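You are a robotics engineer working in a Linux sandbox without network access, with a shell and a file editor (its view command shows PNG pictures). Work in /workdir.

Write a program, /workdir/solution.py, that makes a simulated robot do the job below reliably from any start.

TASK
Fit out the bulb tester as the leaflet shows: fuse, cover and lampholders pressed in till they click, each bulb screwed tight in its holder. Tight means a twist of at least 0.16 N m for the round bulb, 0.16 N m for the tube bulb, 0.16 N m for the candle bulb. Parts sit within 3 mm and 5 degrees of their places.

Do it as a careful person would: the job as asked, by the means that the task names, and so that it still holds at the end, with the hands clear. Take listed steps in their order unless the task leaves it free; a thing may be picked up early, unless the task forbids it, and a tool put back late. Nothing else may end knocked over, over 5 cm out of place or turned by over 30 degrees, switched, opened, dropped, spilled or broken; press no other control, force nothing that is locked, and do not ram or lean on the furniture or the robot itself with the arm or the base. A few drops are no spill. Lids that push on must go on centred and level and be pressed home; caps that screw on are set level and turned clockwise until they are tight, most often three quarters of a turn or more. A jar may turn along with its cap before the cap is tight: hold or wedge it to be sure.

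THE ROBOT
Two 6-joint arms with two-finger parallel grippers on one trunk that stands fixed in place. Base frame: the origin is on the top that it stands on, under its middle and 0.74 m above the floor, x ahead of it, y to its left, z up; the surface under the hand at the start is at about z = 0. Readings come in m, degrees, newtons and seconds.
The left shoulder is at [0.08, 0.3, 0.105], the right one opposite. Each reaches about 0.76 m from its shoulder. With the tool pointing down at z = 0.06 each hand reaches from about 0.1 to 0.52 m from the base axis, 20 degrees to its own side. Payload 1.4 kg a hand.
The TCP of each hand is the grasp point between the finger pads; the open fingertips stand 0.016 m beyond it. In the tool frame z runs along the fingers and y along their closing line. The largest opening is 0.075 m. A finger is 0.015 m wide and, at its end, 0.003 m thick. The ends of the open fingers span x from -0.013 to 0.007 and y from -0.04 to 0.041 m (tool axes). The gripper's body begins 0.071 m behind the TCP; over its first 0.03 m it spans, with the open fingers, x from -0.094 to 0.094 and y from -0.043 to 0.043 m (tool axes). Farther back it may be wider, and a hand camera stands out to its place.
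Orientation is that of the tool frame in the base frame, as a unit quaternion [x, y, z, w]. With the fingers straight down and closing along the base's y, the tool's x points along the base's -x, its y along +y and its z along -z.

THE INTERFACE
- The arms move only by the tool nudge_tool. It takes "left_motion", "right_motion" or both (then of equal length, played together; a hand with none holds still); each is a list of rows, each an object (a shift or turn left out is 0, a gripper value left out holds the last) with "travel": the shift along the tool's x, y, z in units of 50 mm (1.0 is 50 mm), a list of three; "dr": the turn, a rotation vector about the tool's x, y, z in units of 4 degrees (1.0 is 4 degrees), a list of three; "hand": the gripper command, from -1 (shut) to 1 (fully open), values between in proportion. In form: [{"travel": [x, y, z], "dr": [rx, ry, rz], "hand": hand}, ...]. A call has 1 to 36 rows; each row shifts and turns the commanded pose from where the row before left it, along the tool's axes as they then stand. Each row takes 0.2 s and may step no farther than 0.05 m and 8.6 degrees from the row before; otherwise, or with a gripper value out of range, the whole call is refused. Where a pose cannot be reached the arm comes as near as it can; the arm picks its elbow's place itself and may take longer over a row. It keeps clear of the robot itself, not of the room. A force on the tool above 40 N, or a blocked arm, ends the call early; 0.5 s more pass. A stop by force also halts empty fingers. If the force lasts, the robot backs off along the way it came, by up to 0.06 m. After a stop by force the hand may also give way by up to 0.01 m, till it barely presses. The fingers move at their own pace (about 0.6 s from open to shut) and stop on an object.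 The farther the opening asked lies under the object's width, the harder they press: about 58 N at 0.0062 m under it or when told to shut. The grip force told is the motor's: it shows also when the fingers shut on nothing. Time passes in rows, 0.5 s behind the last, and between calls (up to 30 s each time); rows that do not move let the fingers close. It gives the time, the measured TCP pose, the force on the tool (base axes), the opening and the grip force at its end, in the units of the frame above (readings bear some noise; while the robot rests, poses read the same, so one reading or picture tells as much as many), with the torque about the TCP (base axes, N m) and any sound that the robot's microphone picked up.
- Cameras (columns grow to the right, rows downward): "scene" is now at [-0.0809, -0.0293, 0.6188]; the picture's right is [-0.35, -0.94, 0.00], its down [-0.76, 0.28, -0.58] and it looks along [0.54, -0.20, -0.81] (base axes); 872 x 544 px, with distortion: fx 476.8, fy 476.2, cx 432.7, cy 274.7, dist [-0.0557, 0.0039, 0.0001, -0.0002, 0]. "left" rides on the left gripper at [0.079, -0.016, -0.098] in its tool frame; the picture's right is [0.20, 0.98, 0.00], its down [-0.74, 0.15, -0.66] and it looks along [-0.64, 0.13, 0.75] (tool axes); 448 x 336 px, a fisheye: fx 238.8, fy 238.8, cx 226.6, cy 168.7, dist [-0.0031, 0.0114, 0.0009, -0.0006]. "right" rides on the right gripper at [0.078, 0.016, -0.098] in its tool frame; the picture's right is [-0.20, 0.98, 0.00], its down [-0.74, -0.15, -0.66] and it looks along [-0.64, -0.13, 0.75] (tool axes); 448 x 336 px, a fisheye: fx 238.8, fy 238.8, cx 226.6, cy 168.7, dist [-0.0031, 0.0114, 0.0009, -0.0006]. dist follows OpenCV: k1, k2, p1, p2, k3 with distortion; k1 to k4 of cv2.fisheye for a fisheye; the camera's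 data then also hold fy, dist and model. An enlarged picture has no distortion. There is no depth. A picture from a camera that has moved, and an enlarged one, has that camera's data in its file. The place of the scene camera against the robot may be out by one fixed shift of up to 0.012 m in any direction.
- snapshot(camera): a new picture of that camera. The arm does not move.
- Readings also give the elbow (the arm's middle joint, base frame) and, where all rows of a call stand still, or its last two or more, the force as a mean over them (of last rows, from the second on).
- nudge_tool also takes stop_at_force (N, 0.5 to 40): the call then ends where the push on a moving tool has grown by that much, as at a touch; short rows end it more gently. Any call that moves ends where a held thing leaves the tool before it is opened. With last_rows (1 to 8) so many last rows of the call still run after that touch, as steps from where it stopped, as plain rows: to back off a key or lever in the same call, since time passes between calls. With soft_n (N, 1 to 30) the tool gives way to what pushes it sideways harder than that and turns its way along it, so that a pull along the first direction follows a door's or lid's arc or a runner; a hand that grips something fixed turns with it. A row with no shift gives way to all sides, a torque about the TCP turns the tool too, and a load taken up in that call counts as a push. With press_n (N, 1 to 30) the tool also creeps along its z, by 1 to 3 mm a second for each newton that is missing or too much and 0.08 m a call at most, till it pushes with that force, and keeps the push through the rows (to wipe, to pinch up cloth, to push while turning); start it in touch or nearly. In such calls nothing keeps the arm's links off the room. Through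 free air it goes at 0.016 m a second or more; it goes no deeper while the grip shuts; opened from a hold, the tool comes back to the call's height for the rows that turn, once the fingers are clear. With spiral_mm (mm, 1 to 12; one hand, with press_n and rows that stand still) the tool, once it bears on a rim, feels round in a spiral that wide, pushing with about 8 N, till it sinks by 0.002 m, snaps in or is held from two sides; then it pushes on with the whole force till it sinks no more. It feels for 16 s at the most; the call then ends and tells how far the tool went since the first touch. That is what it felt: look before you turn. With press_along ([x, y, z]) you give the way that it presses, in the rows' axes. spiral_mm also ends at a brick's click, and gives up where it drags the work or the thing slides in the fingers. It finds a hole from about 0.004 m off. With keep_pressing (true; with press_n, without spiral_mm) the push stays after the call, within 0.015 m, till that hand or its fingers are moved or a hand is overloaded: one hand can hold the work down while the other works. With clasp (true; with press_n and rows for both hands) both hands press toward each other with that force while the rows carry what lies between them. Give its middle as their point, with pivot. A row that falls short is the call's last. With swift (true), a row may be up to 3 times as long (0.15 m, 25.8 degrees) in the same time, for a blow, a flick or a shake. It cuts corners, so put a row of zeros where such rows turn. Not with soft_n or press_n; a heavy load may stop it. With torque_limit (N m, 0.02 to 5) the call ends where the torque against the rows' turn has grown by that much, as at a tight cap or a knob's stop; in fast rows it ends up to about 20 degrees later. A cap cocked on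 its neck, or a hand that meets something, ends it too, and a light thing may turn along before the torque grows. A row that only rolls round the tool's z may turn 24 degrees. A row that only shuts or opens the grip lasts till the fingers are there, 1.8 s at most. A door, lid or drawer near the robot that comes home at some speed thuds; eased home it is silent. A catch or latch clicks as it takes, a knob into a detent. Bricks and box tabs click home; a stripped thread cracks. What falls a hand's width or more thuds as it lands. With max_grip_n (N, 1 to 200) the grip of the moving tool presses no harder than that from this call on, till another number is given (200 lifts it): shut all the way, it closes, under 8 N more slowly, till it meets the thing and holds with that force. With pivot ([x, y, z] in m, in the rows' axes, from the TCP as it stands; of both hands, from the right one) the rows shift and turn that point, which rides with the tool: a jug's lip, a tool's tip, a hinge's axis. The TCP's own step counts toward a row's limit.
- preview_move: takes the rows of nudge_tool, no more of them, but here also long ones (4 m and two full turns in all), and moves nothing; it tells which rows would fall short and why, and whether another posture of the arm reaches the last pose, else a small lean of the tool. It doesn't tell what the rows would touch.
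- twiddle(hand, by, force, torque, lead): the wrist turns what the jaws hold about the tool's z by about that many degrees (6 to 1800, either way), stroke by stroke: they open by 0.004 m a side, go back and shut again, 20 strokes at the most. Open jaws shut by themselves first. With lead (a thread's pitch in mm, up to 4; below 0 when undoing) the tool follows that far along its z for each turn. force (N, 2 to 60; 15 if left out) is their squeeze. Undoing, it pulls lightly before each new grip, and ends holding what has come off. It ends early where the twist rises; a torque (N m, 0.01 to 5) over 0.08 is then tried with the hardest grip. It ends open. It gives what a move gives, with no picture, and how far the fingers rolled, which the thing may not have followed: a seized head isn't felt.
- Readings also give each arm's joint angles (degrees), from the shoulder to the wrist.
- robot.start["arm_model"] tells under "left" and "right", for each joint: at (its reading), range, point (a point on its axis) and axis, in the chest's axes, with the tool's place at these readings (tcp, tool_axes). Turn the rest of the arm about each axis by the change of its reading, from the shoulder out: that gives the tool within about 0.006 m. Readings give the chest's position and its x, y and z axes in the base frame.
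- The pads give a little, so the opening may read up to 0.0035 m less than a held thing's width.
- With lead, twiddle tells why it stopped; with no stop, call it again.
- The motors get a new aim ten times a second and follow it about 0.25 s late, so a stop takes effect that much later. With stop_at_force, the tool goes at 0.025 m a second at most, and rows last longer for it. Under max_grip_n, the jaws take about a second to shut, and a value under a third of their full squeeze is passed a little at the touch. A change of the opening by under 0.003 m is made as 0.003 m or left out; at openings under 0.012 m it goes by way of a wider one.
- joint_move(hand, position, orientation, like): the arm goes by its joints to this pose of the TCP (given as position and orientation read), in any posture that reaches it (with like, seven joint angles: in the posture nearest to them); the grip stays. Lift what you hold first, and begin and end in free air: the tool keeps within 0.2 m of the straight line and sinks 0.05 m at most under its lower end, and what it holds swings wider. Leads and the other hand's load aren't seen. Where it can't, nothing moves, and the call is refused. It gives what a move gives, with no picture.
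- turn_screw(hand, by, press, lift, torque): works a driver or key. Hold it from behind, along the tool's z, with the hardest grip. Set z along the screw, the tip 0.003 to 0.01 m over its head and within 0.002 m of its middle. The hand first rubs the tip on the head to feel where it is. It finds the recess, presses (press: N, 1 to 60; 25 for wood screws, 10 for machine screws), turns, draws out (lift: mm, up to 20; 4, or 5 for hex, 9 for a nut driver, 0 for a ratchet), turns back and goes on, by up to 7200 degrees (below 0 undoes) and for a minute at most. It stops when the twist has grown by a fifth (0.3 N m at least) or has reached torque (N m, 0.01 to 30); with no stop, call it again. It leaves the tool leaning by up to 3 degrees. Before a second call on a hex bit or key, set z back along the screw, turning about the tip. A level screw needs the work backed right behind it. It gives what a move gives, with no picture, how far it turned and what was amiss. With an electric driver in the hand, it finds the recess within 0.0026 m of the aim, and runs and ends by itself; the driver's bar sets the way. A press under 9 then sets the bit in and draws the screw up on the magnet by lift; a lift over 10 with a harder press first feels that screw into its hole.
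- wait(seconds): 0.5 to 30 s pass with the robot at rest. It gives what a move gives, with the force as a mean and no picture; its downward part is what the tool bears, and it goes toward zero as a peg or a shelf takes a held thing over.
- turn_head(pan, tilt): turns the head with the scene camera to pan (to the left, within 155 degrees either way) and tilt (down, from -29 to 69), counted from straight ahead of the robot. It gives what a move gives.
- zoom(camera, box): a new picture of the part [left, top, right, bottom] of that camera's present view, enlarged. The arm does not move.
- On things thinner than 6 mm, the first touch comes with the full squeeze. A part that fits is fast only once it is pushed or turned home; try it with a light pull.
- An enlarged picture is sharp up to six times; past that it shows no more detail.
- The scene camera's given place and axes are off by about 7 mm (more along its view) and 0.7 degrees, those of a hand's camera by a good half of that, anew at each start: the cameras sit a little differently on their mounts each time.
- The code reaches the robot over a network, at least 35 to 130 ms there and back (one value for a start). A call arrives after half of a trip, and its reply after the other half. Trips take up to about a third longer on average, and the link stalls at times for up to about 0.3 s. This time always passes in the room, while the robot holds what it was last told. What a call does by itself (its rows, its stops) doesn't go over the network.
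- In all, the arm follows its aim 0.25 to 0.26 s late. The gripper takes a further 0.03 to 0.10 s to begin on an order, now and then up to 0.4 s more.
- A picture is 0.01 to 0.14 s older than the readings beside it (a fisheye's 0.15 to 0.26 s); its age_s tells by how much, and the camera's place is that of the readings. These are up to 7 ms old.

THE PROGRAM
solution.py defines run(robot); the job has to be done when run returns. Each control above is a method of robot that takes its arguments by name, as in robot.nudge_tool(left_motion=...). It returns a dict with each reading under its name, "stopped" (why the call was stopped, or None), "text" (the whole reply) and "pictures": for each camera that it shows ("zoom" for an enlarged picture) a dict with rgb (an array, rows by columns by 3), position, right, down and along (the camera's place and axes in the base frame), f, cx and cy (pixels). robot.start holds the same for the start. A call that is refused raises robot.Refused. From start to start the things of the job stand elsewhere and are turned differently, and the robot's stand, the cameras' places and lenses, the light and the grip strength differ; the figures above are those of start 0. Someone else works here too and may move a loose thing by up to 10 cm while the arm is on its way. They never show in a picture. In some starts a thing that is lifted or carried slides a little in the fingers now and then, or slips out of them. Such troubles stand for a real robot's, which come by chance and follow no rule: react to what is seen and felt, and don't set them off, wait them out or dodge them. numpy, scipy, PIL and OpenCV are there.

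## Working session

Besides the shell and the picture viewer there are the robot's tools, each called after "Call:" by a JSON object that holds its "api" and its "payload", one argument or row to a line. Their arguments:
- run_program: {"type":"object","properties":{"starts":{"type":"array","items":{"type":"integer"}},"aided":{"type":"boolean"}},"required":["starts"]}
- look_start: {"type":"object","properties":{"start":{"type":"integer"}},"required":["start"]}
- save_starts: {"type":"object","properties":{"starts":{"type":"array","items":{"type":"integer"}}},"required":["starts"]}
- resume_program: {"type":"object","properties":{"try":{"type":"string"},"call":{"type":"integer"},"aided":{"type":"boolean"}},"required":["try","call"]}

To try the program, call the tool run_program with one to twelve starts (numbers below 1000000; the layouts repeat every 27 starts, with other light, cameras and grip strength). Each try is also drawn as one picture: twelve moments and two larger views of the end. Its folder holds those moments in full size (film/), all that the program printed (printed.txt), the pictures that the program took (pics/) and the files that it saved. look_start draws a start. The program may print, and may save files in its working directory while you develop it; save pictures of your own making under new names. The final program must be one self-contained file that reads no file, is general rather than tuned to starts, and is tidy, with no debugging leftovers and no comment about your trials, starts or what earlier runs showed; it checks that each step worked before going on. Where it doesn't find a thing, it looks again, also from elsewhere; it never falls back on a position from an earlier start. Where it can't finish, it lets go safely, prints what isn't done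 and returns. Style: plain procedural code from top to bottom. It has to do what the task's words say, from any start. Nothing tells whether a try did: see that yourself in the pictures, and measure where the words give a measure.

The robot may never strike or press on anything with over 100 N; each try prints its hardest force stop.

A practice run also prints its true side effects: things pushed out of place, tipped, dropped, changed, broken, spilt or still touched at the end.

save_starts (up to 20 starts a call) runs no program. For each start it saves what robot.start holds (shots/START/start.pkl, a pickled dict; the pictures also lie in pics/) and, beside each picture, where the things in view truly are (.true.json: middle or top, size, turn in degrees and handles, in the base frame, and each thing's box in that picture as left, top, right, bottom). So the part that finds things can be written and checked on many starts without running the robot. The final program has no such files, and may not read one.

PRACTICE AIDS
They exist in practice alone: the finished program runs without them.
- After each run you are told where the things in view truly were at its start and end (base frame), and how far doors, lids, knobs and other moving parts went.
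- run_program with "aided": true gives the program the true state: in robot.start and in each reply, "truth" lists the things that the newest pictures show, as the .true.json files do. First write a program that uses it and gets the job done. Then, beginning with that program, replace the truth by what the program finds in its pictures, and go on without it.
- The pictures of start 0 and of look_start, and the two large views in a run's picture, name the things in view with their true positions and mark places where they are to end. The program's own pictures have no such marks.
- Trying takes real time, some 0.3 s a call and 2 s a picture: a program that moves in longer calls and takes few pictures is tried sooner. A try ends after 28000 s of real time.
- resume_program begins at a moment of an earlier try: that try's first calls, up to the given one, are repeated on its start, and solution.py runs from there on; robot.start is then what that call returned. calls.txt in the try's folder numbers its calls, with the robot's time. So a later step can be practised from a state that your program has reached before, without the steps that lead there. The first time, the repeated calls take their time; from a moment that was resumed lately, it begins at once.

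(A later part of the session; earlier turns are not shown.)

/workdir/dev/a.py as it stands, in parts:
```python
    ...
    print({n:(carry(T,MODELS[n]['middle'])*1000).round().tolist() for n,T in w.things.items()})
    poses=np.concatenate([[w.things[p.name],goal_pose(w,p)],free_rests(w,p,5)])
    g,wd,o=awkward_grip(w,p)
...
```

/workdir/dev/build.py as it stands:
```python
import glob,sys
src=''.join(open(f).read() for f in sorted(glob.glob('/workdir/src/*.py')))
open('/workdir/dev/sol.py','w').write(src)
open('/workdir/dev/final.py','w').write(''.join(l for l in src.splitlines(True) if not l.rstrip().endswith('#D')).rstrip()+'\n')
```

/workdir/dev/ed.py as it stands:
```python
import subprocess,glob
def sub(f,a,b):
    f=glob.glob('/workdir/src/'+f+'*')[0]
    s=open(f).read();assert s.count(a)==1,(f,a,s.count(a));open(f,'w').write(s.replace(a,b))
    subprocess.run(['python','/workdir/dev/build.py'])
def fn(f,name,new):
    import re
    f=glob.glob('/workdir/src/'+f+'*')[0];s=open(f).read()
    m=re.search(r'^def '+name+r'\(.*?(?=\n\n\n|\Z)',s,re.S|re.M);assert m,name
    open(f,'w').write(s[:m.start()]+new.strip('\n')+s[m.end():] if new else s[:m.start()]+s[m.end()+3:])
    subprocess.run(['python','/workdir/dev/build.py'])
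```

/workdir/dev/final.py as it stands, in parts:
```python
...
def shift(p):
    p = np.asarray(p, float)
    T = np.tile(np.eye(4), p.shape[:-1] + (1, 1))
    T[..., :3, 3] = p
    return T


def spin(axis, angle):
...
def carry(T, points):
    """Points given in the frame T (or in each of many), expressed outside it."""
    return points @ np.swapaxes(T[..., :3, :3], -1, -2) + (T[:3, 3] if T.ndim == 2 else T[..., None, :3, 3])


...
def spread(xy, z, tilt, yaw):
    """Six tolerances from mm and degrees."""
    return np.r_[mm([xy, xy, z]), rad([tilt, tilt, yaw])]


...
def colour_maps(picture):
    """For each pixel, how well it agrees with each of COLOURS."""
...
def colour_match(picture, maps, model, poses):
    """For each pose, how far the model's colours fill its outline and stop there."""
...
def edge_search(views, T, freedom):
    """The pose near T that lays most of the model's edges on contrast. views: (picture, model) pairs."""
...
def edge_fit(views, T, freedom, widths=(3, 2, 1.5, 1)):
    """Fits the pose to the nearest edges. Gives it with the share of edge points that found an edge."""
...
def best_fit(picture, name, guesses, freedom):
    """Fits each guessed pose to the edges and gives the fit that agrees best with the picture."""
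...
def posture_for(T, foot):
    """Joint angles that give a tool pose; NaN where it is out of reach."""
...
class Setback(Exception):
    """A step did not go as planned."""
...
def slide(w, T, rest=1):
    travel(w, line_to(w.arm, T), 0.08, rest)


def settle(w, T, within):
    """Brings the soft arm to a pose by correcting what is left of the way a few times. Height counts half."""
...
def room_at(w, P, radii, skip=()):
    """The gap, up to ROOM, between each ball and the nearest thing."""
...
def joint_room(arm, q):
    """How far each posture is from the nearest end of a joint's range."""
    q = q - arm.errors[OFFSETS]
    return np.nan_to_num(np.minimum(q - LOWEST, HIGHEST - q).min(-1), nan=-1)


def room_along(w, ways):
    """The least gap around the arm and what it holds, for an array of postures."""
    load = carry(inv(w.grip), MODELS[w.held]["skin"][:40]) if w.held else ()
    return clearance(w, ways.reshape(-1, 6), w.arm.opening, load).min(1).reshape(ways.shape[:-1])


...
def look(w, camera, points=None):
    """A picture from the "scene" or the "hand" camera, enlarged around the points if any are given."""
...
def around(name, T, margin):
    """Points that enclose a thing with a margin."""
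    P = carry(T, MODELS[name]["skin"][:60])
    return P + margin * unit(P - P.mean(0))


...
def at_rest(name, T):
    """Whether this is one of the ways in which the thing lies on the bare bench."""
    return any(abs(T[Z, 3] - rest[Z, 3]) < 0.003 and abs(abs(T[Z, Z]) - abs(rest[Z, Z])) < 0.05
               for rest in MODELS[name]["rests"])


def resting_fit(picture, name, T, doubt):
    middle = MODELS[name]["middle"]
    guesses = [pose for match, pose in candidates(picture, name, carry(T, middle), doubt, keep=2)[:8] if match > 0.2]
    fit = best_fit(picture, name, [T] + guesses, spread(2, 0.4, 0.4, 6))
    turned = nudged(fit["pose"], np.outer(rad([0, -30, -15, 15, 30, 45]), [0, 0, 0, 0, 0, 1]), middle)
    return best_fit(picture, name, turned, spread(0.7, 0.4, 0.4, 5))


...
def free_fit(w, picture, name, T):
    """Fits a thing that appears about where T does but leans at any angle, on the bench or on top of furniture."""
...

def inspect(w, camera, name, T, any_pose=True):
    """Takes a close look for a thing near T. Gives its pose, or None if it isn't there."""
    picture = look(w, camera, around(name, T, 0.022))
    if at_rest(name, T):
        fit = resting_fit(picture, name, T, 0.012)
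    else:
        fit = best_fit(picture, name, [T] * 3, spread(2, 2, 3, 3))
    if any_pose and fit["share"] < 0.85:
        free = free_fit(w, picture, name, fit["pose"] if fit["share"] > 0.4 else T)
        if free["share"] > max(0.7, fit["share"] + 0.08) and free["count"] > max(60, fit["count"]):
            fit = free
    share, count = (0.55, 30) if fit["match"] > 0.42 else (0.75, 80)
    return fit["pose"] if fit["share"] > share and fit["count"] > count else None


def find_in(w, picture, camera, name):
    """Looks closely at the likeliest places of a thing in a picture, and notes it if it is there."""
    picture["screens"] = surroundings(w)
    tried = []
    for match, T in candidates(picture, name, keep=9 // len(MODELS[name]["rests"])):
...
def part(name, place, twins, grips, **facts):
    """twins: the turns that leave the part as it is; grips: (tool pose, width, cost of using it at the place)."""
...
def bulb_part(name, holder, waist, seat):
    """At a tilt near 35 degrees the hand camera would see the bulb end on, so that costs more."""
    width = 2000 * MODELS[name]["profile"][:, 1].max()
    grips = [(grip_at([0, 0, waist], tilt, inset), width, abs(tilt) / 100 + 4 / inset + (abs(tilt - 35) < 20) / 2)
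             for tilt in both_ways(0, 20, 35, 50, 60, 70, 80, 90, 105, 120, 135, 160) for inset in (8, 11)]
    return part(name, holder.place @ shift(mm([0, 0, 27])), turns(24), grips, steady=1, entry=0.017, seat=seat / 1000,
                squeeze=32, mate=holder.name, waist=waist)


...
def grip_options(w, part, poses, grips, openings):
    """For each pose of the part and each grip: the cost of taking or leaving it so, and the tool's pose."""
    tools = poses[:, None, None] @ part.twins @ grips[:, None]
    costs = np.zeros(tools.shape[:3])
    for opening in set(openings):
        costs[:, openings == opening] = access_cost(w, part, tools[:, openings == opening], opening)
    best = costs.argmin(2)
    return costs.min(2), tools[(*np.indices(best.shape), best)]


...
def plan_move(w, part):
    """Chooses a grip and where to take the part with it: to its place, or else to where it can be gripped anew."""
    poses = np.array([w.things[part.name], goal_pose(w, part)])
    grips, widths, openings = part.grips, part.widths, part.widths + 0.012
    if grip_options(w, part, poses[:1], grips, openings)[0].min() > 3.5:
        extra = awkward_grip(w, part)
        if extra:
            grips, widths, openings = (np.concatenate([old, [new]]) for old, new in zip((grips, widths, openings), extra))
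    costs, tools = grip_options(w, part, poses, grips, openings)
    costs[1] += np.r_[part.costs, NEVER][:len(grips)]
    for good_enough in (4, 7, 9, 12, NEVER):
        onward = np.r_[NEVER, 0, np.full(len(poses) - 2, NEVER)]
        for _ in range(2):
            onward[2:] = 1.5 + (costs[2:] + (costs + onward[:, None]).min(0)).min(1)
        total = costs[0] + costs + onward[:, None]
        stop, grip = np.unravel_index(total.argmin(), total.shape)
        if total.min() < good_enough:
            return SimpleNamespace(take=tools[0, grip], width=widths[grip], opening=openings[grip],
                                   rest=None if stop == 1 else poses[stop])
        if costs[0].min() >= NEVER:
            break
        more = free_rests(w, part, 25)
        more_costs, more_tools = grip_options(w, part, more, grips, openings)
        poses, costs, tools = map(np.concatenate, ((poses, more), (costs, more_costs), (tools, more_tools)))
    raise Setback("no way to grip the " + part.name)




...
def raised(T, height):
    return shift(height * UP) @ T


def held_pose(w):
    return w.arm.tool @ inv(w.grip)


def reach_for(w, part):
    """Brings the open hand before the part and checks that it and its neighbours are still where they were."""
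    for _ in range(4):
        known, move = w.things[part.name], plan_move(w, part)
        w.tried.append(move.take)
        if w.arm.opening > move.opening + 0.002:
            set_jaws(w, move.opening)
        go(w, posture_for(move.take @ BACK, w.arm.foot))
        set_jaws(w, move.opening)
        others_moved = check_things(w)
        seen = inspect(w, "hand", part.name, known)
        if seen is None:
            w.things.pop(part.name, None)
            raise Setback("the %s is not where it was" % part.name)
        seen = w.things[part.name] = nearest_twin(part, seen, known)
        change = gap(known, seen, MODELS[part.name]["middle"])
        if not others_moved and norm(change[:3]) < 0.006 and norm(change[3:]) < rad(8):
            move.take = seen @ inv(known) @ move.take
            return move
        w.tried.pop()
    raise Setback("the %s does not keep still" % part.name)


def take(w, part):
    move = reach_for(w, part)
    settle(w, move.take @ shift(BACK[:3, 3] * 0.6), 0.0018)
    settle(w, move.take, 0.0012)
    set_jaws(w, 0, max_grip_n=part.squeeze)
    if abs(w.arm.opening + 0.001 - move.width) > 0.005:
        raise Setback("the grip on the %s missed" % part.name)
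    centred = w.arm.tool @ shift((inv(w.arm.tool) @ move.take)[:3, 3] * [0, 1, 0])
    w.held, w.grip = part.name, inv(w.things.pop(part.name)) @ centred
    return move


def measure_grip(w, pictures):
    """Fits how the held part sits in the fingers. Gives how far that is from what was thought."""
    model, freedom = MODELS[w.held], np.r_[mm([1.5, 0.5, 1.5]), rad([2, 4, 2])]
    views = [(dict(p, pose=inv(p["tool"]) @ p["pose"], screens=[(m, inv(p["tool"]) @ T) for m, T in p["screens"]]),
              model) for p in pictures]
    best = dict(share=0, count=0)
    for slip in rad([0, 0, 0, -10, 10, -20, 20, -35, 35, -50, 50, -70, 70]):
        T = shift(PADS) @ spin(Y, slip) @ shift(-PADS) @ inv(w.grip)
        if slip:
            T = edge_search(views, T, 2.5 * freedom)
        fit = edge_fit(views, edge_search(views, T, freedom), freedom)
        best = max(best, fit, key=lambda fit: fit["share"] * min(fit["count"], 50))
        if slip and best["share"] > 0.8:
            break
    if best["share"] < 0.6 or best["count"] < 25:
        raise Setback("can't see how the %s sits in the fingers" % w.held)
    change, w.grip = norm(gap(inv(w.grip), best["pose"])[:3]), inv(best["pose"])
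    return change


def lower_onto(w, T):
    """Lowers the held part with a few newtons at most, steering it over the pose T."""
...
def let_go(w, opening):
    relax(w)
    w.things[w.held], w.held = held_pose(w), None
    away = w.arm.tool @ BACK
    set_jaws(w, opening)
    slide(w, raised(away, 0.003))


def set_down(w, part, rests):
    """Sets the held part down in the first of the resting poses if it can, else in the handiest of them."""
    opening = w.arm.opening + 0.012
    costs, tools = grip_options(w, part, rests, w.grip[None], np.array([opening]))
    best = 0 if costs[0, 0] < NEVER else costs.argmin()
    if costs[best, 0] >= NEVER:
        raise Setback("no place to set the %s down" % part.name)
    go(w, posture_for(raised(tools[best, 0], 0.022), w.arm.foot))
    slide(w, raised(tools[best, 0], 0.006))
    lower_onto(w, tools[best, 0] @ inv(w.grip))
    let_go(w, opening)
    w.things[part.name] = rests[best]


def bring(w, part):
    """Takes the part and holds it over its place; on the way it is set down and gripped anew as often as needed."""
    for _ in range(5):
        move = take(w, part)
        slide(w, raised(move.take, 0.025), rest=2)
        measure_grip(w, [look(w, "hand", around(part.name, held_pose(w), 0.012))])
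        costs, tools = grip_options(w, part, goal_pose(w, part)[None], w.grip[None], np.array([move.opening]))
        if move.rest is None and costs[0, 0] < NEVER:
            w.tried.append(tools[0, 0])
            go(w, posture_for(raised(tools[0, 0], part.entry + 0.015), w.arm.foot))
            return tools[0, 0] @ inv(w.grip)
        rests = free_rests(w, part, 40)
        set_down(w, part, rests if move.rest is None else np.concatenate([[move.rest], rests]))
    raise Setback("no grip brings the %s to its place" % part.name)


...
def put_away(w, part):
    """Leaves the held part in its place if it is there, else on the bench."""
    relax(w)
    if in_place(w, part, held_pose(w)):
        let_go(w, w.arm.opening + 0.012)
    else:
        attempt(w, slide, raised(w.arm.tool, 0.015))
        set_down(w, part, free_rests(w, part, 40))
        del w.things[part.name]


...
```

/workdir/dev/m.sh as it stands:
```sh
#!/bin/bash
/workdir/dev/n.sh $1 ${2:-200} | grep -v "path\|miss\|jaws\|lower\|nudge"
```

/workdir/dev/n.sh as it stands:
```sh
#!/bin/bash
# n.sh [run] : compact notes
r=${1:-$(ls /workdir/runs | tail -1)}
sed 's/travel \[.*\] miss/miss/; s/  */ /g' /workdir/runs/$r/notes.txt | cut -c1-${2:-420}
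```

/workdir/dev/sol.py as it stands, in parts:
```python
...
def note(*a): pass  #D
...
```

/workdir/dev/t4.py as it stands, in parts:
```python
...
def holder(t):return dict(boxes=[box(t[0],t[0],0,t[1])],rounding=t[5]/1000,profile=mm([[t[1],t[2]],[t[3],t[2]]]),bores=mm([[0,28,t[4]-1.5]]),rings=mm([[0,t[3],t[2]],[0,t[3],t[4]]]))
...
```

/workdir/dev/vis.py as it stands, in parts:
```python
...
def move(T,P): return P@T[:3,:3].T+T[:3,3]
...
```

```bash
cd /workdir/dev && python - <<'EOF'
from ed import *
fn('e','inspect','''
def inspect(w, camera, name, T, any_pose=True):
    """Takes a close look for a thing near T. Gives its pose, or None if it isn't there."""
    picture = look(w, camera, around(name, T, 0.022))
    fit = best_fit(picture, name, [T] * 3, spread(2, 2, 3, 3))
    if at_rest(name, T):
        fit = resting_fit(picture, name, T, 0.012)
    elif fit["share"] < 0.85:
        fit = max(fit, resting_fit(picture, name, T, 0.012), key=lambda fit: fit["share"] * (fit["count"] > 30))
    if any_pose and fit["share"] < 0.85:
        free = free_fit(w, picture, name, fit["pose"] if fit["share"] > 0.4 else T)
        note("FREE FIT", fit["share"], fit["count"], free["share"], free["count"], carry(free["pose"], MODELS[name]["middle"]) * 1000, free["pose"][2, 2])  #D
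        if free["share"] > max(0.8, fit["share"] + 0.08) and free["count"] > max(60, fit["count"]):
            fit = free
    match = max(fit["match"], colour_match(picture, colour_maps(picture), MODELS[name], fit["pose"][None])[0])
    note("inspect", camera, name, fit["match"], match, fit["share"], fit["count"])  #D
    share, count = (0.55, 30) if fit["match"] > 0.42 else (0.82, 50)
    return fit["pose"] if match > 0.15 and fit["share"] > share and fit["count"] > count else None
''')
fn('f','free_rests','''
def free_rests(w, part, T, count):
    """Poses in which the part could be set down on a clear patch of the bench: steady ones, or tilted as in T."""
    model = MODELS[part.name]
    places = w.bench[norm(w.bench - FEET["right"][:3, 3], axis=1) < 0.55]
    places = places[room_at(w, places + 0.02 * UP, model["reach"], [part.name]) > 0.02]
    as_it_is = shift(-np.r_[carry(T, model["middle"])[:2], carry(T, model["skin"])[:, Z].min() - 0.001]) @ T
    rests = rng.choice(2 * model["rests"][:part.steady] + [as_it_is], count)
    return shift(rng.choice(places, count)) @ spin(Z, rng.uniform(0, 2 * np.pi, count)) @ rests
''')
sub('f','more = free_rests(w, part, 25)','more = free_rests(w, part, poses[0], 30)')
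sub('f','''    best = costs.argmin(2)
    return costs.min(2), tools''','''    best = costs.argmin(2)
    return costs.min(2), tools''')
sub('f','''        poses, costs, tools = map(''','''        more_costs += [[0 if at_rest(part.name, T) else 1.5] for T in more]
        poses, costs, tools = map(''')
sub('f','''            grips, widths, openings = (np.concatenate([old, [new]]) for old, new in zip((grips, widths, openings), extra))''','''            grips, widths, openings = (np.array([*old, new]) for old, new in zip((grips, widths, openings), extra))''')
sub('f','''    raise Setback("no way to grip the " + part.name)''','''    del w.things[part.name]
    raise Setback("no way to grip the " + part.name)''')
sub('f','''    """At a tilt near 35 degrees the hand camera would see the bulb end on, so that costs more."""''','''    """A grip in which the glass hides the screw base from the hand camera is of no use at the holder."""''')
sub('f','(abs(tilt - 35) < 20) / 2)','NEVER * (0 < tilt < 80))')
fn('g','set_down','''
def set_down(w, part, planned=None):
    """Sets the held part down in the planned pose if it can, else where that is handiest."""
    opening, rests = w.arm.opening + 0.012, free_rests(w, part, held_pose(w), 60)
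    if planned is not None:
        rests[0] = planned
    costs, tools = (item[:, 0] for item in grip_options(w, part, rests, w.grip[None], np.array([opening])))
    costs += [0 if at_rest(part.name, T) else 3 for T in rests]
    best = 0 if planned is not None and costs[0] < NEVER else costs.argmin()
    if costs[best] >= NEVER:
        raise Setback("no place to set the %s down" % part.name)
    go(w, posture_for(raised(tools[best], 0.022), w.arm.foot))
    slide(w, raised(tools[best], 0.006))
    lower_onto(w, tools[best] @ inv(w.grip))
    let_go(w, opening)
    w.things[part.name] = rests[best]
''')
sub('g','''        rests = free_rests(w, part, 40)
        set_down(w, part, rests if move.rest is None else np.concatenate([[move.rest], rests]))
''','''        set_down(w, part, move.rest)
''')
sub('h','set_down(w, part, free_rests(w, part, 40))','set_down(w, part)')
sub('g','''        go(w, posture_for(move.take @ BACK, w.arm.foot))
''','''        go(w, lookout(w, move.take))
''')
sub('g','''def reach_for(w, part):''','''def lookout(w, grip):
    """The posture a little short of a grip, raised where the hand camera would look too flatly along the bench."""
    too_low = max(grip[Z, 3] + 0.085 - (grip @ BACK @ w.arm.told_mount)[Z, 3], 0)
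    options = posture_for(shift(np.outer([1, 0.7, 0.4, 0], too_low * UP)) @ grip @ BACK, w.arm.foot)
    options = options[joint_room(w.arm, options) > 0]
    room = room_along(w, options)
    return options[room >= min(room[-1], 0.015)][0]


def reach_for(w, part):''')
sub('g','''    settle(w, move.take @ shift(BACK[:3, 3] * 0.6), 0.0018)
''','''    if norm(gap(w.arm.tool, move.take @ BACK)[:3]) > 0.015:
        slide(w, move.take @ BACK)
    settle(w, move.take @ shift(BACK[:3, 3] * 0.6), 0.0018)
''')
sub('g','''    best = dict(share=0, count=0)
    for slip in rad([0, 0, 0, -10, 10, -20, 20, -35, 35, -50, 50, -70, 70]):
        T = shift(PADS) @ spin(Y, slip) @ shift(-PADS) @ inv(w.grip)
        if slip:
            T = edge_search(views, T, 2.5 * freedom)
        fit = edge_fit(views, edge_search(views, T, freedom), freedom)
        best = max(best, fit, key=lambda fit: fit["share"] * min(fit["count"], 50))
        if slip and best["share"] > 0.8:
            break
''','''    best = edge_fit(views, inv(w.grip), freedom)
    for slip in rad([0, 0, 0, -10, 10, -20, 20, -35, 35, -50, 50, -70, 70]):
        if slip and best["share"] > 0.85:
            break
        T = shift(PADS) @ spin(Y, slip) @ shift(-PADS) @ inv(w.grip)
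        if slip:
            T = edge_search(views, T, 2.5 * freedom)
        fit = edge_fit(views, edge_search(views, T, freedom), freedom)
        if fit["share"] > best["share"] + 0.01 + abs(slip) / 10 and fit["count"] > 0.7 * best["count"]:
            best = fit
''')
EOF
./n.sh 028_start1 150 | grep -B8 -A22 "slipped" | grep -v path; ./m.sh 028_start6 150 | grep -A70 "DONE round"
```

```text
[216 372s r468] miss [-0.44 -0.3 -1.25] [0.21 0.16 0.22]
[219 374s r472] inspect brown lampholder 0.612 0.973 219
[219 374s r472] hand sees brown lampholder [-0.77 -1.27 -0.04] [-0.11 0.2 0.04]
[220 377s r473] miss [-1.25 -1.92 -2.34] [-0.23 0.55 0.02]
[221 378s r474] miss [ 0.52 -0.23 0.06] [-0.29 -0.22 -0.03]
[222 380s r475] miss [ 0.54 -0.48 -0.21] [-0.09 -0.25 -0.28]
[223 382s r477] jaws 25.8 43 None
[224 384s r478] nudge {} F [-1.4 0.3 -1.1] M [0.01 0. 0.03] open 0 43.9 ['stopped in row 6 (right hand): the held thing left the tool; the commanded p
[224 384s r478] SETBACK fit_part the brown lampholder slipped out of the fingers
[227 388s r481] miss [0.11 0.5 1.3 ] [-0.17 -0.11 0.15]
[227 388s r481] SAVED 227
[229 397s r486] miss [-1.84 1.87 -3.32] [ 0.03 -0.24 -0.4 ]
[230 397s r492] FREE FIT 0.206 47 0.667 28 [ 466.15 -228.2 21.09] -0.422
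[230 397s r492] inspect brown lampholder 0.09 0.206 47
[234 403s r503] inspect brown lampholder 0.867 0.987 156
[234 403s r503] vs truth whila [ 3 -16 -1] roubu [ 3 -17 0] blala [ 2 -16 -1] tubbu [ 10 -20 -6] brola [ 2 -15 -1] canbu [ 3 -16 0] carfu [ 2 -15 -1] 
[234 403s r504] plan brown lampholder stop 16 cost 5.17 0.792 0.391 tilts [18.45 18.6 ] [-1. -1.]
[236 418s r510] miss [-2.18 0.68 -1.18] [ 0.32 0.42 -0.03]
[239 419s r513] inspect brown lampholder 0.915 0.983 226
[239 419s r513] hand sees brown lampholder [-0.45 -0.24 0.19] [-0.2 0.42 -0.05]
[240 422s r514] miss [-1.1 -2.19 -0.71] [ 0.08 0.13 -0.18]
[241 424s r515] miss [0.26 0.37 1.95] [ 0.31 -0.33 0.26]
[242 426s r516] miss [-0.18 -0.05 -2.24] [-0.65 0.16 0.21]
[243 427s r517] jaws 26 44.5 None
[244 429s r519] miss [0.62 2.35 4.08] [ 0.26 -0.39 0.08]
[245 429s r520] held 0.986 138 [-0.32 0.25 -0.16] [ 0.19 0.02 -0.53]
[246 436s r527] miss [-1.56 1.88 -1.64] [ 0.51 0.07 -0.43]
[247 437s r528] miss [ 0.19 0.07 -1.24] [-0.08 -0.26 -0.06]
[310 561s r600] DONE round bulb
[310 561s r600] SAVED 310
[313 574s r613] FREE FIT 0.267 56 0.32 48 [ 384.84 -164.74 71.17] 0.74
[313 574s r613] inspect tube bulb 0.0983 0.267 56
[317 580s r622] inspect tube bulb 0.892 0.97 225
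[317 580s r622] vs truth whila [-3 -5 -2] roubu [-2 -5 -2] blala [-4 -6 -1] tubbu [-3 -5 0] brola [-3 -6 -1] canbu [-3 -5 0] carfu [-4 -5 -1] fusco [-
[317 580s r623] awkward tube bulb 2.13 [0.37] 28.8 at [-2.67 -1.17 44.97] y up 0.406
[317 580s r624] plan tube bulb stop 7 cost 5.89 1.76 1.05 tilts [53.09 49.78] [-1. -1.]
[322 596s r633] inspect tube bulb 0.723 0.942 194
[322 596s r633] hand sees tube bulb [-1.35 0.65 -2.97] [ 0.32 -0.17 -0.22]
[329 607s r641] held 0.973 145 [-1.67 0.2 0.53] [ 0.32 -0.32 -0.44]
[339 625s r657] plan tube bulb stop 1 cost 1.58 0.289 1.29 tilts [19.5 70. ] [ 1. -1.]
[343 631s r663] inspect tube bulb 0.926 0.922 212
[343 631s r663] hand sees tube bulb [ 0.16 -4.3 -0.35] [ 0. -0.39 -2.65]
[349 641s r671] held 0.879 145 [0.13 0.23 0.5 ] [-0.43 0.7 0.21]
[352 648s r679] trim 0.74 97 [ 0.47 -1.3 -1.55] [-0.13 0.44 0.22]
[353 648s r680] held 0.824 244 [ 0.09 -0.23 -0.58] [ 0.33 -0.46 0.3 ]
[360 659s r692] set in tube bulb [1.22 1.36 6.39]
[363 663s r696] stroke 240 0
[363 663s r696] way in 0 3 17.5
[366 671s r702] trim 0.93 160 [-0.01 1.11 1.26] [ 0.03 0.18 -0.05]
[367 671s r703] bulb at [ 1.46 -0.57 6.46] 1.8 0.966 144
[371 688s r720] screw 235 4.49 False [(0.106, -24.0, 1)]
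[378 711s r740] screw 470 2.54 False [(0.105, 101.0, 1)]
[387 738s r764] screw 705 0.369 False [(0.103, -134.0, 0)]
[398 768s r788] twists [0.24 0.31 0.46 0.47]
[398 768s r788] screw 905 0 True [(0.101, 28.0, 1)]
[403 779s r796] trim 0.93 172 [-0.11 0.13 -0.45] [-0.1 -0.14 -0.3 ]
[404 779s r797] bulb at [ 0. -0.16 -0.8 ] 1.81 0.973 142
[404 779s r797] DONE tube bulb
[404 779s r797] SAVED 404
[404 779s r797] plan candle bulb stop 1 cost 2.99 1.18 1.81 tilts [18.8 70. ] [-1. 1.]
[408 787s r804] inspect candle bulb 0.93 0.95 191
[408 787s r804] hand sees candle bulb [ 0.5 -0.52 -0.27] [ 0.54 -0.17 -0.38]
[415 799s r812] held 0.988 159 [-0.14 0.19 0.49] [-1.73 -0.02 -0.17]
[418 807s r819] trim 0.941 159 [ 0.59 -2.2 -0.17] [ 0.3 -0.08 -0.07]
[419 807s r820] held 0.906 308 [0.06 0.04 0.26] [-0.65 0.29 0.27]
[426 818s r830] set in candle bulb [1. 0.23 6.47]
[429 822s r834] stroke 235 0
[429 822s r834] way in 0 3 15.6
[433 834s r842] trim 0.986 146 [-1.51 1.11 -0.19] [-0.05 0.01 -0.06]
[434 834s r843] bulb at [ 0.01 -0.05 7.09] 0.816 0.993 141
[439 852s r860] screw 230 4.85 False [(0.11, 28.0, 1)]
[446 876s r881] screw 460 2.87 False [(0.108, 158.0, 1)]
[453 901s r902] screw 690 1.09 False [(0.106, -72.0, 0)]
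[468 939s r939] twists [0.18 0.19 0.23 0.25 0.23 0.26 0.35 0.63 0.75]
[468 939s r939] screw 915 0 True [(0.105, 75.0, 1)]
[474 952s r949] trim 0.957 156 [ 0.41 0.24 -0.34] [-0.08 0.02 0.01]
[475 952s r950] bulb at [ 0.08 0.12 -0.01] 1.4 0.988 163
[475 952s r950] DONE candle bulb
```

Call:
{"api": "run_program", "payload": {
  "starts": [22,19,9,0,4,5,7,10,11,12,13,14],
  "aided": true
}}

```text
start 22: the program ran to its end; ended at 265 s after 159 calls; force stops 0; side effects: none; picture: runs/029_start22/film.png
truly, at the start (base frame, m): white lampholder middle [0.165, -0.256, 0.022], turned 78.0 degrees; round bulb middle [0.302, -0.502, 0.019], turned -73.0 degrees; black lampholder middle [0.157, -0.164, 0.022], turned 118.0 degrees; tube bulb middle [0.327, -0.368, 0.014], turned -42.0 degrees; brown lampholder middle [0.119, 0.05, 0.015], turned -160.0 degrees; candle bulb middle [0.682, -0.264, 0.017], turned 47.0 degrees; cartridge fuse middle [0.58, -0.425, 0.013], turned -54.0 degrees; fuse cover middle [0.075, -0.089, 0.014], turned 95.0 degrees; fuse cradle middle [0.558, -0.389, 0.012], turned -53.0 degrees; bulb block middle [0.509, -0.467, 0.012], turned -45.0 degrees; leaflet middle [0.54, 0.069, 0.133], turned -55.0 degrees
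truly, at the end (base frame, m): white lampholder middle [0.165, -0.256, 0.022], turned 78.0 degrees; round bulb middle [0.302, -0.502, 0.019], turned -73.0 degrees; black lampholder middle [0.157, -0.164, 0.022], turned 118.0 degrees; tube bulb middle [0.327, -0.368, 0.014], turned -42.0 degrees; brown lampholder middle [0.119, 0.05, 0.015], turned -160.0 degrees; candle bulb middle [0.682, -0.264, 0.017], turned 47.0 degrees; cartridge fuse middle [0.58, -0.425, 0.013], turned -54.0 degrees; fuse cover middle [0.075, -0.089, 0.014], turned 95.0 degrees
Setback: no way to grip the cartridge fuse
Setback: no way to grip the cartridge fuse
Setback: no way to grip the cartridge fuse
Setback: no way to grip the cartridge fuse
Setback: no way to grip the cartridge fuse
Setback: no way to grip the cartridge fuse
Setback: no way to grip the cartridge fuse
Setback: no way to grip the cartridge fuse
Not done: cartridge fuse, fuse cover, white lampholder, black lampholder, brown lampholder, round bulb, tube bulb, candle bulb

start 19: the program ran to its end; ended at 1096 s after 533 calls; force stops 0; side effects: none; picture: runs/029_start19/film.png
truly, at the start (base frame, m): white lampholder middle [0.205, -0.335, 0.022], turned 46.0 degrees; round bulb middle [0.378, -0.281, 0.04], turned -81.0 degrees; black lampholder middle [0.139, 0.19, 0.022], turned -84.0 degrees; tube bulb middle [0.562, -0.26, 0.014], turned 32.0 degrees; brown lampholder middle [0.179, -0.177, 0.015], turned 132.0 degrees; candle bulb middle [0.424, -0.341, 0.017], turned -110.0 degrees; cartridge fuse middle [0.701, -0.311, 0.005], turned -140.0 degrees; fuse cover middle [0.044, -0.079, 0.014], turned 40.0 degrees; bulb block middle [0.509, -0.467, 0.012], turned -45.0 degrees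; fuse cradle middle [0.668, -0.349, 0.012], turned -7.0 degrees; leaflet middle [0.577, -0.028, 0.133], turned -35.0 degrees
truly, at the end (base frame, m): white lampholder middle [0.293, -0.095, 0.05], turned 134.0 degrees; round bulb middle [0.293, -0.096, 0.095], turned 127.0 degrees; black lampholder middle [0.354, -0.155, 0.05], turned -136.0 degrees; tube bulb middle [0.353, -0.155, 0.101], turned 71.0 degrees; brown lampholder middle [0.41, -0.212, 0.05], turned -137.0 degrees; candle bulb middle [0.41, -0.212, 0.104], turned 47.0 degrees; fuse cover middle [0.467, -0.269, 0.05], turned -45.0 degrees
The tester is fitted out.

start 9: the program ran to its end; ended at 174 s after 54 calls; force stops 0; side effects: none; picture: runs/029_start9/film.png
truly, at the start (base frame, m): white lampholder middle [0.17, -0.234, 0.022], turned -133.0 degrees; round bulb middle [0.221, -0.759, 0.019], turned -97.0 degrees; black lampholder middle [0.206, -0.102, 0.022], turned 50.0 degrees; tube bulb middle [0.162, -0.36, 0.014], turned -148.0 degrees; brown lampholder middle [0.365, 0.169, 0.015], turned -46.0 degrees; candle bulb middle [0.247, -0.22, 0.017], turned -111.0 degrees; fuse cover middle [0.486, -0.148, 0.014], turned -8.0 degrees; leaflet middle [0.528, -0.406, 0.133], turned -90.0 degrees; fuse cradle middle [0.375, -0.537, 0.012], turned -67.0 degrees; bulb block middle [0.23, -0.59, 0.012], turned -90.0 degrees
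truly, at the end (base frame, m): white lampholder middle [0.17, -0.234, 0.022], turned -133.0 degrees; round bulb middle [0.221, -0.759, 0.019], turned -97.0 degrees; black lampholder middle [0.206, -0.102, 0.022], turned 50.0 degrees; tube bulb middle [0.162, -0.36, 0.014], turned -148.0 degrees; brown lampholder middle [0.365, 0.169, 0.015], turned -46.0 degrees; candle bulb middle [0.247, -0.22, 0.017], turned -111.0 degrees; cartridge fuse middle [0.356, -0.497, 0.005], turned 8.0 degrees; fuse cover middle [0.486, -0.148, 0.014], turned -8.0 degrees; bulb block middle [0.23, -0.59, 0.012], turned -90.0 degrees
un
    try: main(R)
         ~~~~^^^
  File "/workdir/dev/sol.py", line 1827, in run
    if persevere(w, 3, get_ready):
       ~~~~~~~~~^^^^^^^^^^^^^^^^^
  File "/workdir/dev/sol.py", line 1819, in persevere
    if attempt(w, step, *arguments):
       ~~~~~~~^^^^^^^^^^^^^^^^^^^^^
  File "/workdir/dev/sol.py", line 1745, in attempt
    step(w, *arguments)
    ~~~~^^^^^^^^^^^^^^^
  File "/workdir/dev/sol.py", line 1784, in get_ready
    gauge_arm(w)
    ~~~~~~~~~^^^
  File "/workdir/dev/sol.py", line 1210, in gauge_arm
    chosen = [options[norm(options[:, 4:], axis=1).argmin()]]
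                      ~~~~~~~~~~~~~~~~~~~~~~~~~~~~~~~~~~~^^
ValueError: attempt to get argmin of an empty sequence

start 0: the program ran to its end; ended at 1006 s after 519 calls; force stops 0; side effects: none; picture: runs/029_start0/film.png
truly, at the start (base frame, m): white lampholder middle [0.186, -0.195, 0.022], turned 150.0 degrees; round bulb middle [0.193, -0.315, 0.019], turned 84.0 degrees; black lampholder middle [0.19, 0.208, 0.022], turned -124.0 degrees; tube bulb middle [0.279, -0.678, 0.014], turned -126.0 degrees; brown lampholder middle [0.432, -0.157, 0.015], turned 127.0 degrees; candle bulb middle [0.373, -0.403, 0.019], turned -73.0 degrees; cartridge fuse middle [0.323, -0.588, 0.005], turned 110.0 degrees; fuse cover middle [0.159, -0.031, 0.014], turned -29.0 degrees; fuse cradle middle [0.32, -0.48, 0.012], turned -90.0 degrees; leaflet middle [0.622, -0.145, 0.133], turned -83.0 degrees; bulb block middle [0.23, -0.49, 0.012], turned -90.0 degrees
truly, at the end (base frame, m): white lampholder middle [0.34, -0.075, 0.051], turned 179.0 degrees; round bulb middle [0.338, -0.075, 0.096], turned 74.0 degrees; black lampholder middle [0.34, -0.16, 0.05], turned 179.0 degrees; tube bulb middle [0.339, -0.16, 0.101], turned -47.0 degrees; brown lampholder middle [0.34, -0.24, 0.05], turned 178.0 degrees; candle bulb middle [0.34, -0.239, 0.105], turned 32.0 degrees; fuse cover middle [0.34, -0.32, 0.05], turned -91.0 degrees
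Setback: the brown lampholder is not where it was
The tester is fitted out.

start 4: the program ran to its end; ended at 987 s after 485 calls; force stops 0; side effects: none; picture: runs/029_start4/film.png
truly, at the start (base frame, m): white lampholder middle [0.095, -0.074, 0.022], turned -116.0 degrees; round bulb middle [0.337, -0.249, 0.019], turned 110.0 degrees; black lampholder middle [0.202, 0.071, 0.022], turned -98.0 degrees; tube bulb middle [0.612, -0.426, 0.014], turned -144.0 degrees; brown lampholder middle [0.176, -0.195, 0.015], turned -12.0 degrees; candle bulb middle [0.381, -0.359, 0.017], turned 35.0 degrees; cartridge fuse middle [0.638, -0.317, 0.005], turned 29.0 degrees; fuse cover middle [0.315, -0.166, 0.014], turned -23.0 degrees; leaflet middle [0.54, 0.203, 0.133], turned -52.0 degrees; bulb block middle [0.509, -0.396, 0.012], turned -45.0 degrees; fuse cradle middle [0.566, -0.325, 0.012], turned -45.0 degrees
truly, at the end (base frame, m): white lampholder middle [0.293, -0.025, 0.05], turned -46.0 degrees; round bulb middle [0.293, -0.025, 0.095], turned 58.0 degrees; black lampholder middle [0.353, -0.085, 0.05], turned -136.0 degrees; tube bulb middle [0.352, -0.084, 0.101], turned 29.0 degrees; brown lampholder middle [0.41, -0.142, 0.05], turned -137.0 degrees; candle bulb middle [0.409, -0.142, 0.105], turned 26.0 degrees; cartridge fuse middle [0.467, -0.198, 0.052], turned -45.0 degrees; fuse cover middle [0.467, -0.198, 0.05], turned -45.0 degrees
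The tester is fitted out.

start 5: the program ran to its end; ended at 1055 s after 521 calls; force stops 0; side effects: none; picture: runs/029_start5/film.png
truly, at the start (base frame, m): white lampholder middle [0.122, -0.101, 0.022], turned -129.0 degrees; round bulb middle [0.401, -0.508, 0.02], turned -151.0 degrees; black lampholder middle [0.436, 0.02, 0.022], turned 36.0 degrees; tube bulb middle [0.384, -0.398, 0.014], turned -84.0 degrees; brown lampholder middle [0.472, 0.172, 0.015], turned 106.0 degrees; candle bulb middle [0.076, -0.542, 0.017], turned -172.0 degrees; cartridge fuse middle [0.218, -0.609, 0.005], turned 161.0 degrees; fuse cover middle [0.331, 0.22, 0.014], turned -143.0 degrees; fuse cradle middle [0.32, -0.48, 0.012], turned -90.0 degrees; leaflet middle [0.651, -0.276, 0.133], turned -73.0 degrees; bulb block middle [0.23, -0.49, 0.012], turned -90.0 degrees
truly, at the end (base frame, m): white lampholder middle [0.34, -0.075, 0.05], turned 179.0 degrees; round bulb middle [0.339, -0.075, 0.096], turned 50.0 degrees; black lampholder middle [0.34, -0.16, 0.05], turned 88.0 degrees; tube bulb middle [0.34, -0.16, 0.101], turned 16.0 degrees; brown lampholder middle [0.34, -0.24, 0.05], turned 178.0 degrees; candle bulb middle [0.34, -0.24, 0.104], turned -16.0 degrees; fuse cover middle [0.34, -0.32, 0.05], turned 90.0 degrees
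The tester is fitted out.

start 7: the program ran to its end; ended at 1122 s after 560 calls; force stops 0; side effects: none; picture: runs/029_start7/film.png
truly, at the start (base frame, m): white lampholder middle [0.256, 0.029, 0.022], turned -33.0 degrees; round bulb middle [0.717, -0.492, 0.019], turned 58.0 degrees; black lampholder middle [0.329, -0.234, 0.022], turned -149.0 degrees; tube bulb middle [0.5, -0.549, 0.014], turned -130.0 degrees; brown lampholder middle [0.099, 0.015, 0.015], turned 116.0 degrees; candle bulb middle [0.77, -0.38, 0.017], turned 35.0 degrees; cartridge fuse middle [0.636, -0.325, 0.005], turned -63.0 degrees; fuse cover middle [0.254, -0.144, 0.014], turned -135.0 degrees; leaflet middle [0.53, 0.082, 0.133], turned -59.0 degrees; bulb block middle [0.544, -0.431, 0.012], turned -45.0 degrees; fuse cradle middle [0.587, -0.352, 0.012], turned -51.0 degrees
truly, at the end (base frame, m): white lampholder middle [0.329, -0.06, 0.05], turned -46.0 degrees; round bulb middle [0.328, -0.06, 0.095], turned 0.0 degrees; black lampholder middle [0.389, -0.12, 0.05], turned -137.0 degrees; tube bulb middle [0.389, -0.12, 0.101], turned 162.0 degrees; brown lampholder middle [0.445, -0.177, 0.05], turned -137.0 degrees; candle bulb middle [0.445, -0.176, 0.105], turned -4.0 degrees; cartridge fuse middle [0.502, -0.233, 0.052], turned -45.0 degrees; fuse cover middle [0.502, -0.233, 0.05], turned 135.0 degrees
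Setback: something is in the hand's way
Setback: the tube bulb is not where it was
The tester is fitted out.

start 10: the program ran to its end; ended at 1007 s after 512 calls; force stops 0; side effects: none; picture: runs/029_start10/film.png
truly, at the start (base frame, m): white lampholder middle [0.216, -0.149, 0.022], turned 62.0 degrees; round bulb middle [0.36, -0.391, 0.019], turned -123.0 degrees; black lampholder middle [0.191, 0.157, 0.022], turned -41.0 degrees; tube bulb middle [0.539, -0.235, 0.014], turned 54.0 degrees; brown lampholder middle [0.239, 0.077, 0.015], turned -4.0 degrees; candle bulb middle [0.234, -0.284, 0.017], turned -103.0 degrees; cartridge fuse middle [0.386, -0.293, 0.005], turned -90.0 degrees; fuse cover middle [0.164, -0.053, 0.014], turned -20.0 degrees; fuse cradle middle [0.566, -0.396, 0.012], turned -45.0 degrees; bulb block middle [0.509, -0.467, 0.012], turned -45.0 degrees; leaflet middle [0.644, -0.015, 0.133], turned -53.0 degrees
truly, at the end (base frame, m): white lampholder middle [0.293, -0.095, 0.05], turned 44.0 degrees; round bulb middle [0.293, -0.095, 0.096], turned 28.0 degrees; black lampholder middle [0.353, -0.155, 0.05], turned -46.0 degrees; tube bulb middle [0.353, -0.155, 0.101], turned 14.0 degrees; brown lampholder middle [0.41, -0.212, 0.05], turned -137.0 degrees; candle bulb middle [0.41, -0.211, 0.105], turned 57.0 degrees; fuse cover middle [0.467, -0.269, 0.05], turned -45.0 degrees
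The tester is fitted out.

start 11: the program ran to its end; ended at 1107 s after 542 calls; force stops 0; side effects: none; picture: runs/029_start11/film.png
truly, at the start (base frame, m): white lampholder middle [0.161, 0.056, 0.022], turned -83.0 degrees; round bulb middle [0.3, -0.287, 0.019], turned -123.0 degrees; black lampholder middle [0.147, -0.105, 0.022], turned -36.0 degrees; tube bulb middle [0.232, -0.229, 0.014], turned -66.0 degrees; brown lampholder middle [0.182, 0.146, 0.015], turned -111.0 degrees; candle bulb middle [0.634, -0.306, 0.017], turned 11.0 degrees; cartridge fuse middle [0.315, -0.139, 0.005], turned -30.0 degrees; fuse cover middle [0.143, -0.2, 0.014], turned 122.0 degrees; bulb block middle [0.509, -0.396, 0.012], turned -45.0 degrees; fuse cradle middle [0.566, -0.325, 0.012], turned -45.0 degrees; leaflet middle [0.488, 0.139, 0.133], turned -63.0 degrees
truly, at the end (base frame, m): white lampholder middle [0.293, -0.025, 0.05], turned -136.0 degrees; round bulb middle [0.293, -0.025, 0.095], turned 58.0 degrees; black lampholder middle [0.353, -0.085, 0.05], turned -47.0 degrees; tube bulb middle [0.353, -0.085, 0.101], turned 29.0 degrees; brown lampholder middle [0.41, -0.141, 0.05], turned -137.0 degrees; candle bulb middle [0.41, -0.141, 0.105], turned 65.0 degrees; fuse cover middle [0.467, -0.198, 0.05], turned -45.0 degrees
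Setback: the black lampholder is not where it was
The tester is fitted out.

start 12: the program ran to its end; ended at 274 s after 148 calls; force stops 0; side effects: none; picture: runs/029_start12/film.png
truly, at the start (base frame, m): white lampholder middle [0.233, -0.331, 0.022], turned 29.0 degrees; round bulb middle [0.471, -0.212, 0.019], turned -82.0 degrees; black lampholder middle [0.241, -0.241, 0.022], turned -5.0 degrees; tube bulb middle [0.398, -0.288, 0.014], turned -70.0 degrees; brown lampholder middle [0.067, -0.145, 0.015], turned -18.0 degrees; candle bulb middle [0.585, -0.286, 0.017], turned -100.0 degrees; cartridge fuse middle [0.681, -0.137, 0.005], turned -99.0 degrees; leaflet middle [0.402, 0.154, 0.133], turned 13.0 degrees; bulb block middle [0.64, -0.22, 0.012], turned 0.0 degrees; fuse cradle middle [0.63, -0.13, 0.012], turned 0.0 degrees
truly, at the end (base frame, m): white lampholder middle [0.233, -0.331, 0.022], turned 29.0 degrees; round bulb middle [0.471, -0.212, 0.019], turned -82.0 degrees; black lampholder middle [0.241, -0.241, 0.022], turned -5.0 degrees; tube bulb middle [0.398, -0.288, 0.014], turned -70.0 degrees; brown lampholder middle [0.067, -0.145, 0.015], turned -18.0 degrees; candle bulb middle [0.585, -0.286, 0.017], turned -100.0 degrees; cartridge fuse middle [0.736, -0.15, 0.005], turned -90.0 degrees; fuse cover middle [0.151, -0.366, 0.014], turned -153.0 degrees
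Setback: the grip on the cartridge fuse missed
Setback: the cartridge fuse is not where it was
Setback: no way to grip the cartridge fuse
Setback: no way to grip the cartridge fuse
Setback: no way to grip the cartridge fuse
Setback: no way to grip the cartridge fuse
Setback: no way to grip the cartridge fuse
Setback: no way to grip the cartridge fuse
Not done: cartridge fuse, fuse cover, white lampholder, black lampholder, brown lampholder, round bulb, tube bulb, candle bulb

start 13: the program ran to its end; ended at 1041 s after 521 calls; force stops 0; side effects: none; picture: runs/029_start13/film.png
truly, at the start (base frame, m): white lampholder middle [0.185, -0.181, 0.022], turned 24.0 degrees; round bulb middle [0.603, -0.256, 0.019], turned -8.0 degrees; black lampholder middle [0.25, 0.018, 0.022], turned -38.0 degrees; tube bulb middle [0.645, -0.368, 0.014], turned 50.0 degrees; brown lampholder middle [0.131, -0.051, 0.015], turned -172.0 degrees; candle bulb middle [0.265, -0.39, 0.017], turned -86.0 degrees; cartridge fuse middle [0.325, -0.296, 0.005], turned 64.0 degrees; fuse cover middle [0.209, -0.31, 0.014], turned -106.0 degrees; fuse cradle middle [0.566, -0.396, 0.012], turned -45.0 degrees; bulb block middle [0.509, -0.467, 0.012], turned -45.0 degrees; leaflet middle [0.668, -0.015, 0.133], turned -57.0 degrees
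truly, at the end (base frame, m): white lampholder middle [0.293, -0.095, 0.05], turned -46.0 degrees; round bulb middle [0.293, -0.095, 0.095], turned 59.0 degrees; black lampholder middle [0.353, -0.156, 0.05], turned -47.0 degrees; tube bulb middle [0.353, -0.156, 0.101], turned -3.0 degrees; brown lampholder middle [0.41, -0.212, 0.05], turned -137.0 degrees; candle bulb middle [0.41, -0.213, 0.104], turned 59.0 degrees; fuse cover middle [0.467, -0.269, 0.05], turned 135.0 degrees
Setback: the white lampholder slipped out of the fingers
The tester is fitted out.

start 14: the program ran to its end; ended at 1031 s after 507 calls; force stops 0; side effects: none; picture: runs/029_start14/film.png
truly, at the start (base frame, m): white lampholder middle [0.189, 0.027, 0.022], turned -15.0 degrees; round bulb middle [0.412, -0.361, 0.019], turned 4.0 degrees; black lampholder middle [0.153, -0.218, 0.022], turned -76.0 degrees; tube bulb middle [0.295, -0.512, 0.014], turned -112.0 degrees; brown lampholder middle [0.176, -0.148, 0.015], turned -63.0 degrees; candle bulb middle [0.428, -0.628, 0.017], turned 52.0 degrees; cartridge fuse middle [0.545, -0.368, 0.005], turned -118.0 degrees; fuse cover middle [0.313, -0.351, 0.014], turned 27.0 degrees; bulb block middle [0.509, -0.467, 0.012], turned -45.0 degrees; fuse cradle middle [0.593, -0.385, 0.012], turned -59.0 degrees; leaflet middle [0.636, -0.1, 0.133], turned -29.0 degrees
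truly, at the end (base frame, m): white lampholder middle [0.293, -0.096, 0.05], turned -46.0 degrees; round bulb middle [0.293, -0.096, 0.095], turned 30.0 degrees; black lampholder middle [0.354, -0.156, 0.05], turned -47.0 degrees; tube bulb middle [0.353, -0.155, 0.101], turned 29.0 degrees; brown lampholder middle [0.41, -0.212, 0.05], turned -137.0 degrees; candle bulb middle [0.41, -0.211, 0.105], turned 26.0 degrees; fuse cover middle [0.467, -0.269, 0.05], turned -45.0 degrees
Setback: the grip on the cartridge fuse missed
The tester is fitted out.
```

```bash
cd /workdir/dev; ./m.sh 029_start9 330 | head -50 | grep -v FREE | grep "vs truth"; ls ../runs/029_start9/fit | head -8;  ./n.sh 029_start12 150 | grep -v path| grep -B14 -A12 "missed"; ./n.sh 029_start14 150 | grep -v path| grep -B11 "missed";  ./n.sh 029_start7 150 | grep -v path| grep -B9 -A4 "hand's way"
```

```text
002_001_tester.jpg
003_002_tester.jpg
003_003_leaflet.jpg
005_004_tester.jpg
005_005_leaflet.jpg
009_006_tester.jpg
009_007_leaflet.jpg
010_008_fuse.jpg
[76 118s r307] SAVED 76
[76 118s r308] awkward cartridge fuse 2.9 [0.5] 38 at [-5.97 1.45 0.06] y up 0.029
[76 118s r308] plan cartridge fuse stop 12 cost 6.9 2.4 0.249 tilts [42.26 27.65] [-1. -1.]
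[78 126s r313] miss [ 1.61 1.18 -1.73] [-0.7 -0.51 0.56]
[81 127s r324] inspect hand cartridge fuse 0.739 0.739 0.908 109
[81 127s r324] hand sees cartridge fuse [-1.83 1.04 -1.33] [-0.19 -0.03 0.76]
[82 131s r326] miss [-1.69 -0.38 3.6 ] [0.25 0.14 0.03]
[83 132s r327] miss [-1.01 -1.53 -5.51] [0.01 1.09 0.07]
[84 134s r328] miss [-0.59 -0.91 -1.35] [ 0.06 0.1 -0.15]
[85 136s r329] miss [-2.85 0.49 -6.77] [-0.27 0.87 0.11]
[86 137s r331] miss [-4.74 -0.41 -6.8 ] [-0.08 1.26 -0.06]
[87 139s r333] miss [-4.24 -0.4 -6.28] [-0.25 1.36 -0.25]
[88 140s r334] miss [ 2.05 -0.07 -3.78] [ 0.11 -0.35 -0. ]
[89 143s r336] jaws 0 0.5 None
[89 143s r336] SETBACK fit_part the grip on the cartridge fuse missed
[92 147s r339] miss [-4.39 2.79 3.7 ] [0.37 0.33 0.36]
[92 147s r339] SAVED 92
[92 147s r341] awkward cartridge fuse 4.65 [0.24] 37.7 at [-6.41 1.05 0.04] y up 0.0137
[92 147s r341] plan cartridge fuse stop 4 cost 8.83 4.42 0.245 tilts [41.61 11.93] [-1. -1.]
[93 150s r344] miss [ 2.59 -1.38 -4.57] [-0.29 -0.24 -0.44]
[96 152s r356] FREE FIT 0 0 0.672 86 [ 669.54 -145.6 18.68] 0.905
[96 152s r356] inspect hand cartridge fuse 0.0761 0.0761 0 0
[96 152s r356] SETBACK fit_part the cartridge fuse is not where it was
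[98 159s r360] SAVED 98
[100 169s r367] miss [-1.85 3.65 2.15] [-0.48 0.03 -0.13]
[101 169s r376] FREE FIT 0.498 102 1 66 [ 514.78 -129.57 17.03] 0.725
[101 169s r376] inspect scene cartridge fuse 0.09 0.225 0.498 102
[74 120s r307] awkward cartridge fuse 0.46 [0.19] 37.7 at [-6.2 1.61 0.01] y up -0.00871
[74 120s r308] plan cartridge fuse stop 12 cost 4.04 0.274 0.188 tilts [16.31 1.51] [-1. -1.]
[76 129s r314] miss [ 0.97 1.44 -2.68] [-0.08 0.21 0.51]
[79 130s r320] inspect hand cartridge fuse 0.858 0.858 0.953 205
[79 130s r320] hand sees cartridge fuse [0.4 0.44 0.83] [ 0.89 -0.33 1.14]
[80 134s r322] miss [-0.01 -0.52 -2.44] [ 0.43 0.15 -0.09]
[81 136s r323] miss [ 0.59 -1.27 -4.62] [ 0.06 0.33 -0.41]
[82 137s r325] miss [-1.64 0.03 -4.82] [ 0.04 0.35 -0.27]
[83 139s r326] miss [-2.51 0.32 -4.8 ] [ 0.14 0.92 -0.05]
[84 140s r328] miss [-2.1 0.13 -4.51] [-0.08 0.97 -0.08]
[85 143s r330] jaws 0 42.5 None
[85 143s r330] SETBACK fit_part the grip on the cartridge fuse missed
[79 124s r308] inspect hand cartridge fuse 0.784 0.784 0.967 205
[79 124s r308] hand sees cartridge fuse [ 1.35 -1.2 0.4 ] [-0.3 -0.06 -0.64]
[80 128s r310] miss [ 1.12 0.66 -6.7 ] [0.01 0.69 0.06]
[81 129s r311] miss [-0.04 -0.42 3.75] [-0.15 -0.33 -0.16]
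[82 131s r312] miss [-0.25 -0.13 2.78] [-0.15 -0.21 0.2 ]
[83 133s r314] miss [ 0.36 1.14 -4.73] [-0.01 0.54 -0.08]
[84 134s r315] miss [-1.65 1.31 -5.32] [-0.14 0.5 -0. ]
[85 136s r317] miss [-4.24 -0.97 -5.82] [-0.17 1.49 0.03]
[86 138s r318] miss [-4.14 -0.57 -5.49] [-0.04 1.01 0.06]
[86 138s r318] SETBACK fit_part something is in the hand's way
[89 142s r322] miss [ 0.54 -0.42 8.87] [ 0.27 -0.88 0.16]
[89 142s r322] SAVED 89
[89 142s r324] awkward cartridge fuse 1.99 [0.15] 37.7 at [-6.36 1.01 -0.01] y up -8.59e-05
[89 142s r324] plan cartridge fuse stop 11 cost 5.89 1.84 0.204 tilts [32.7 3.02] [-1. -1.]
```

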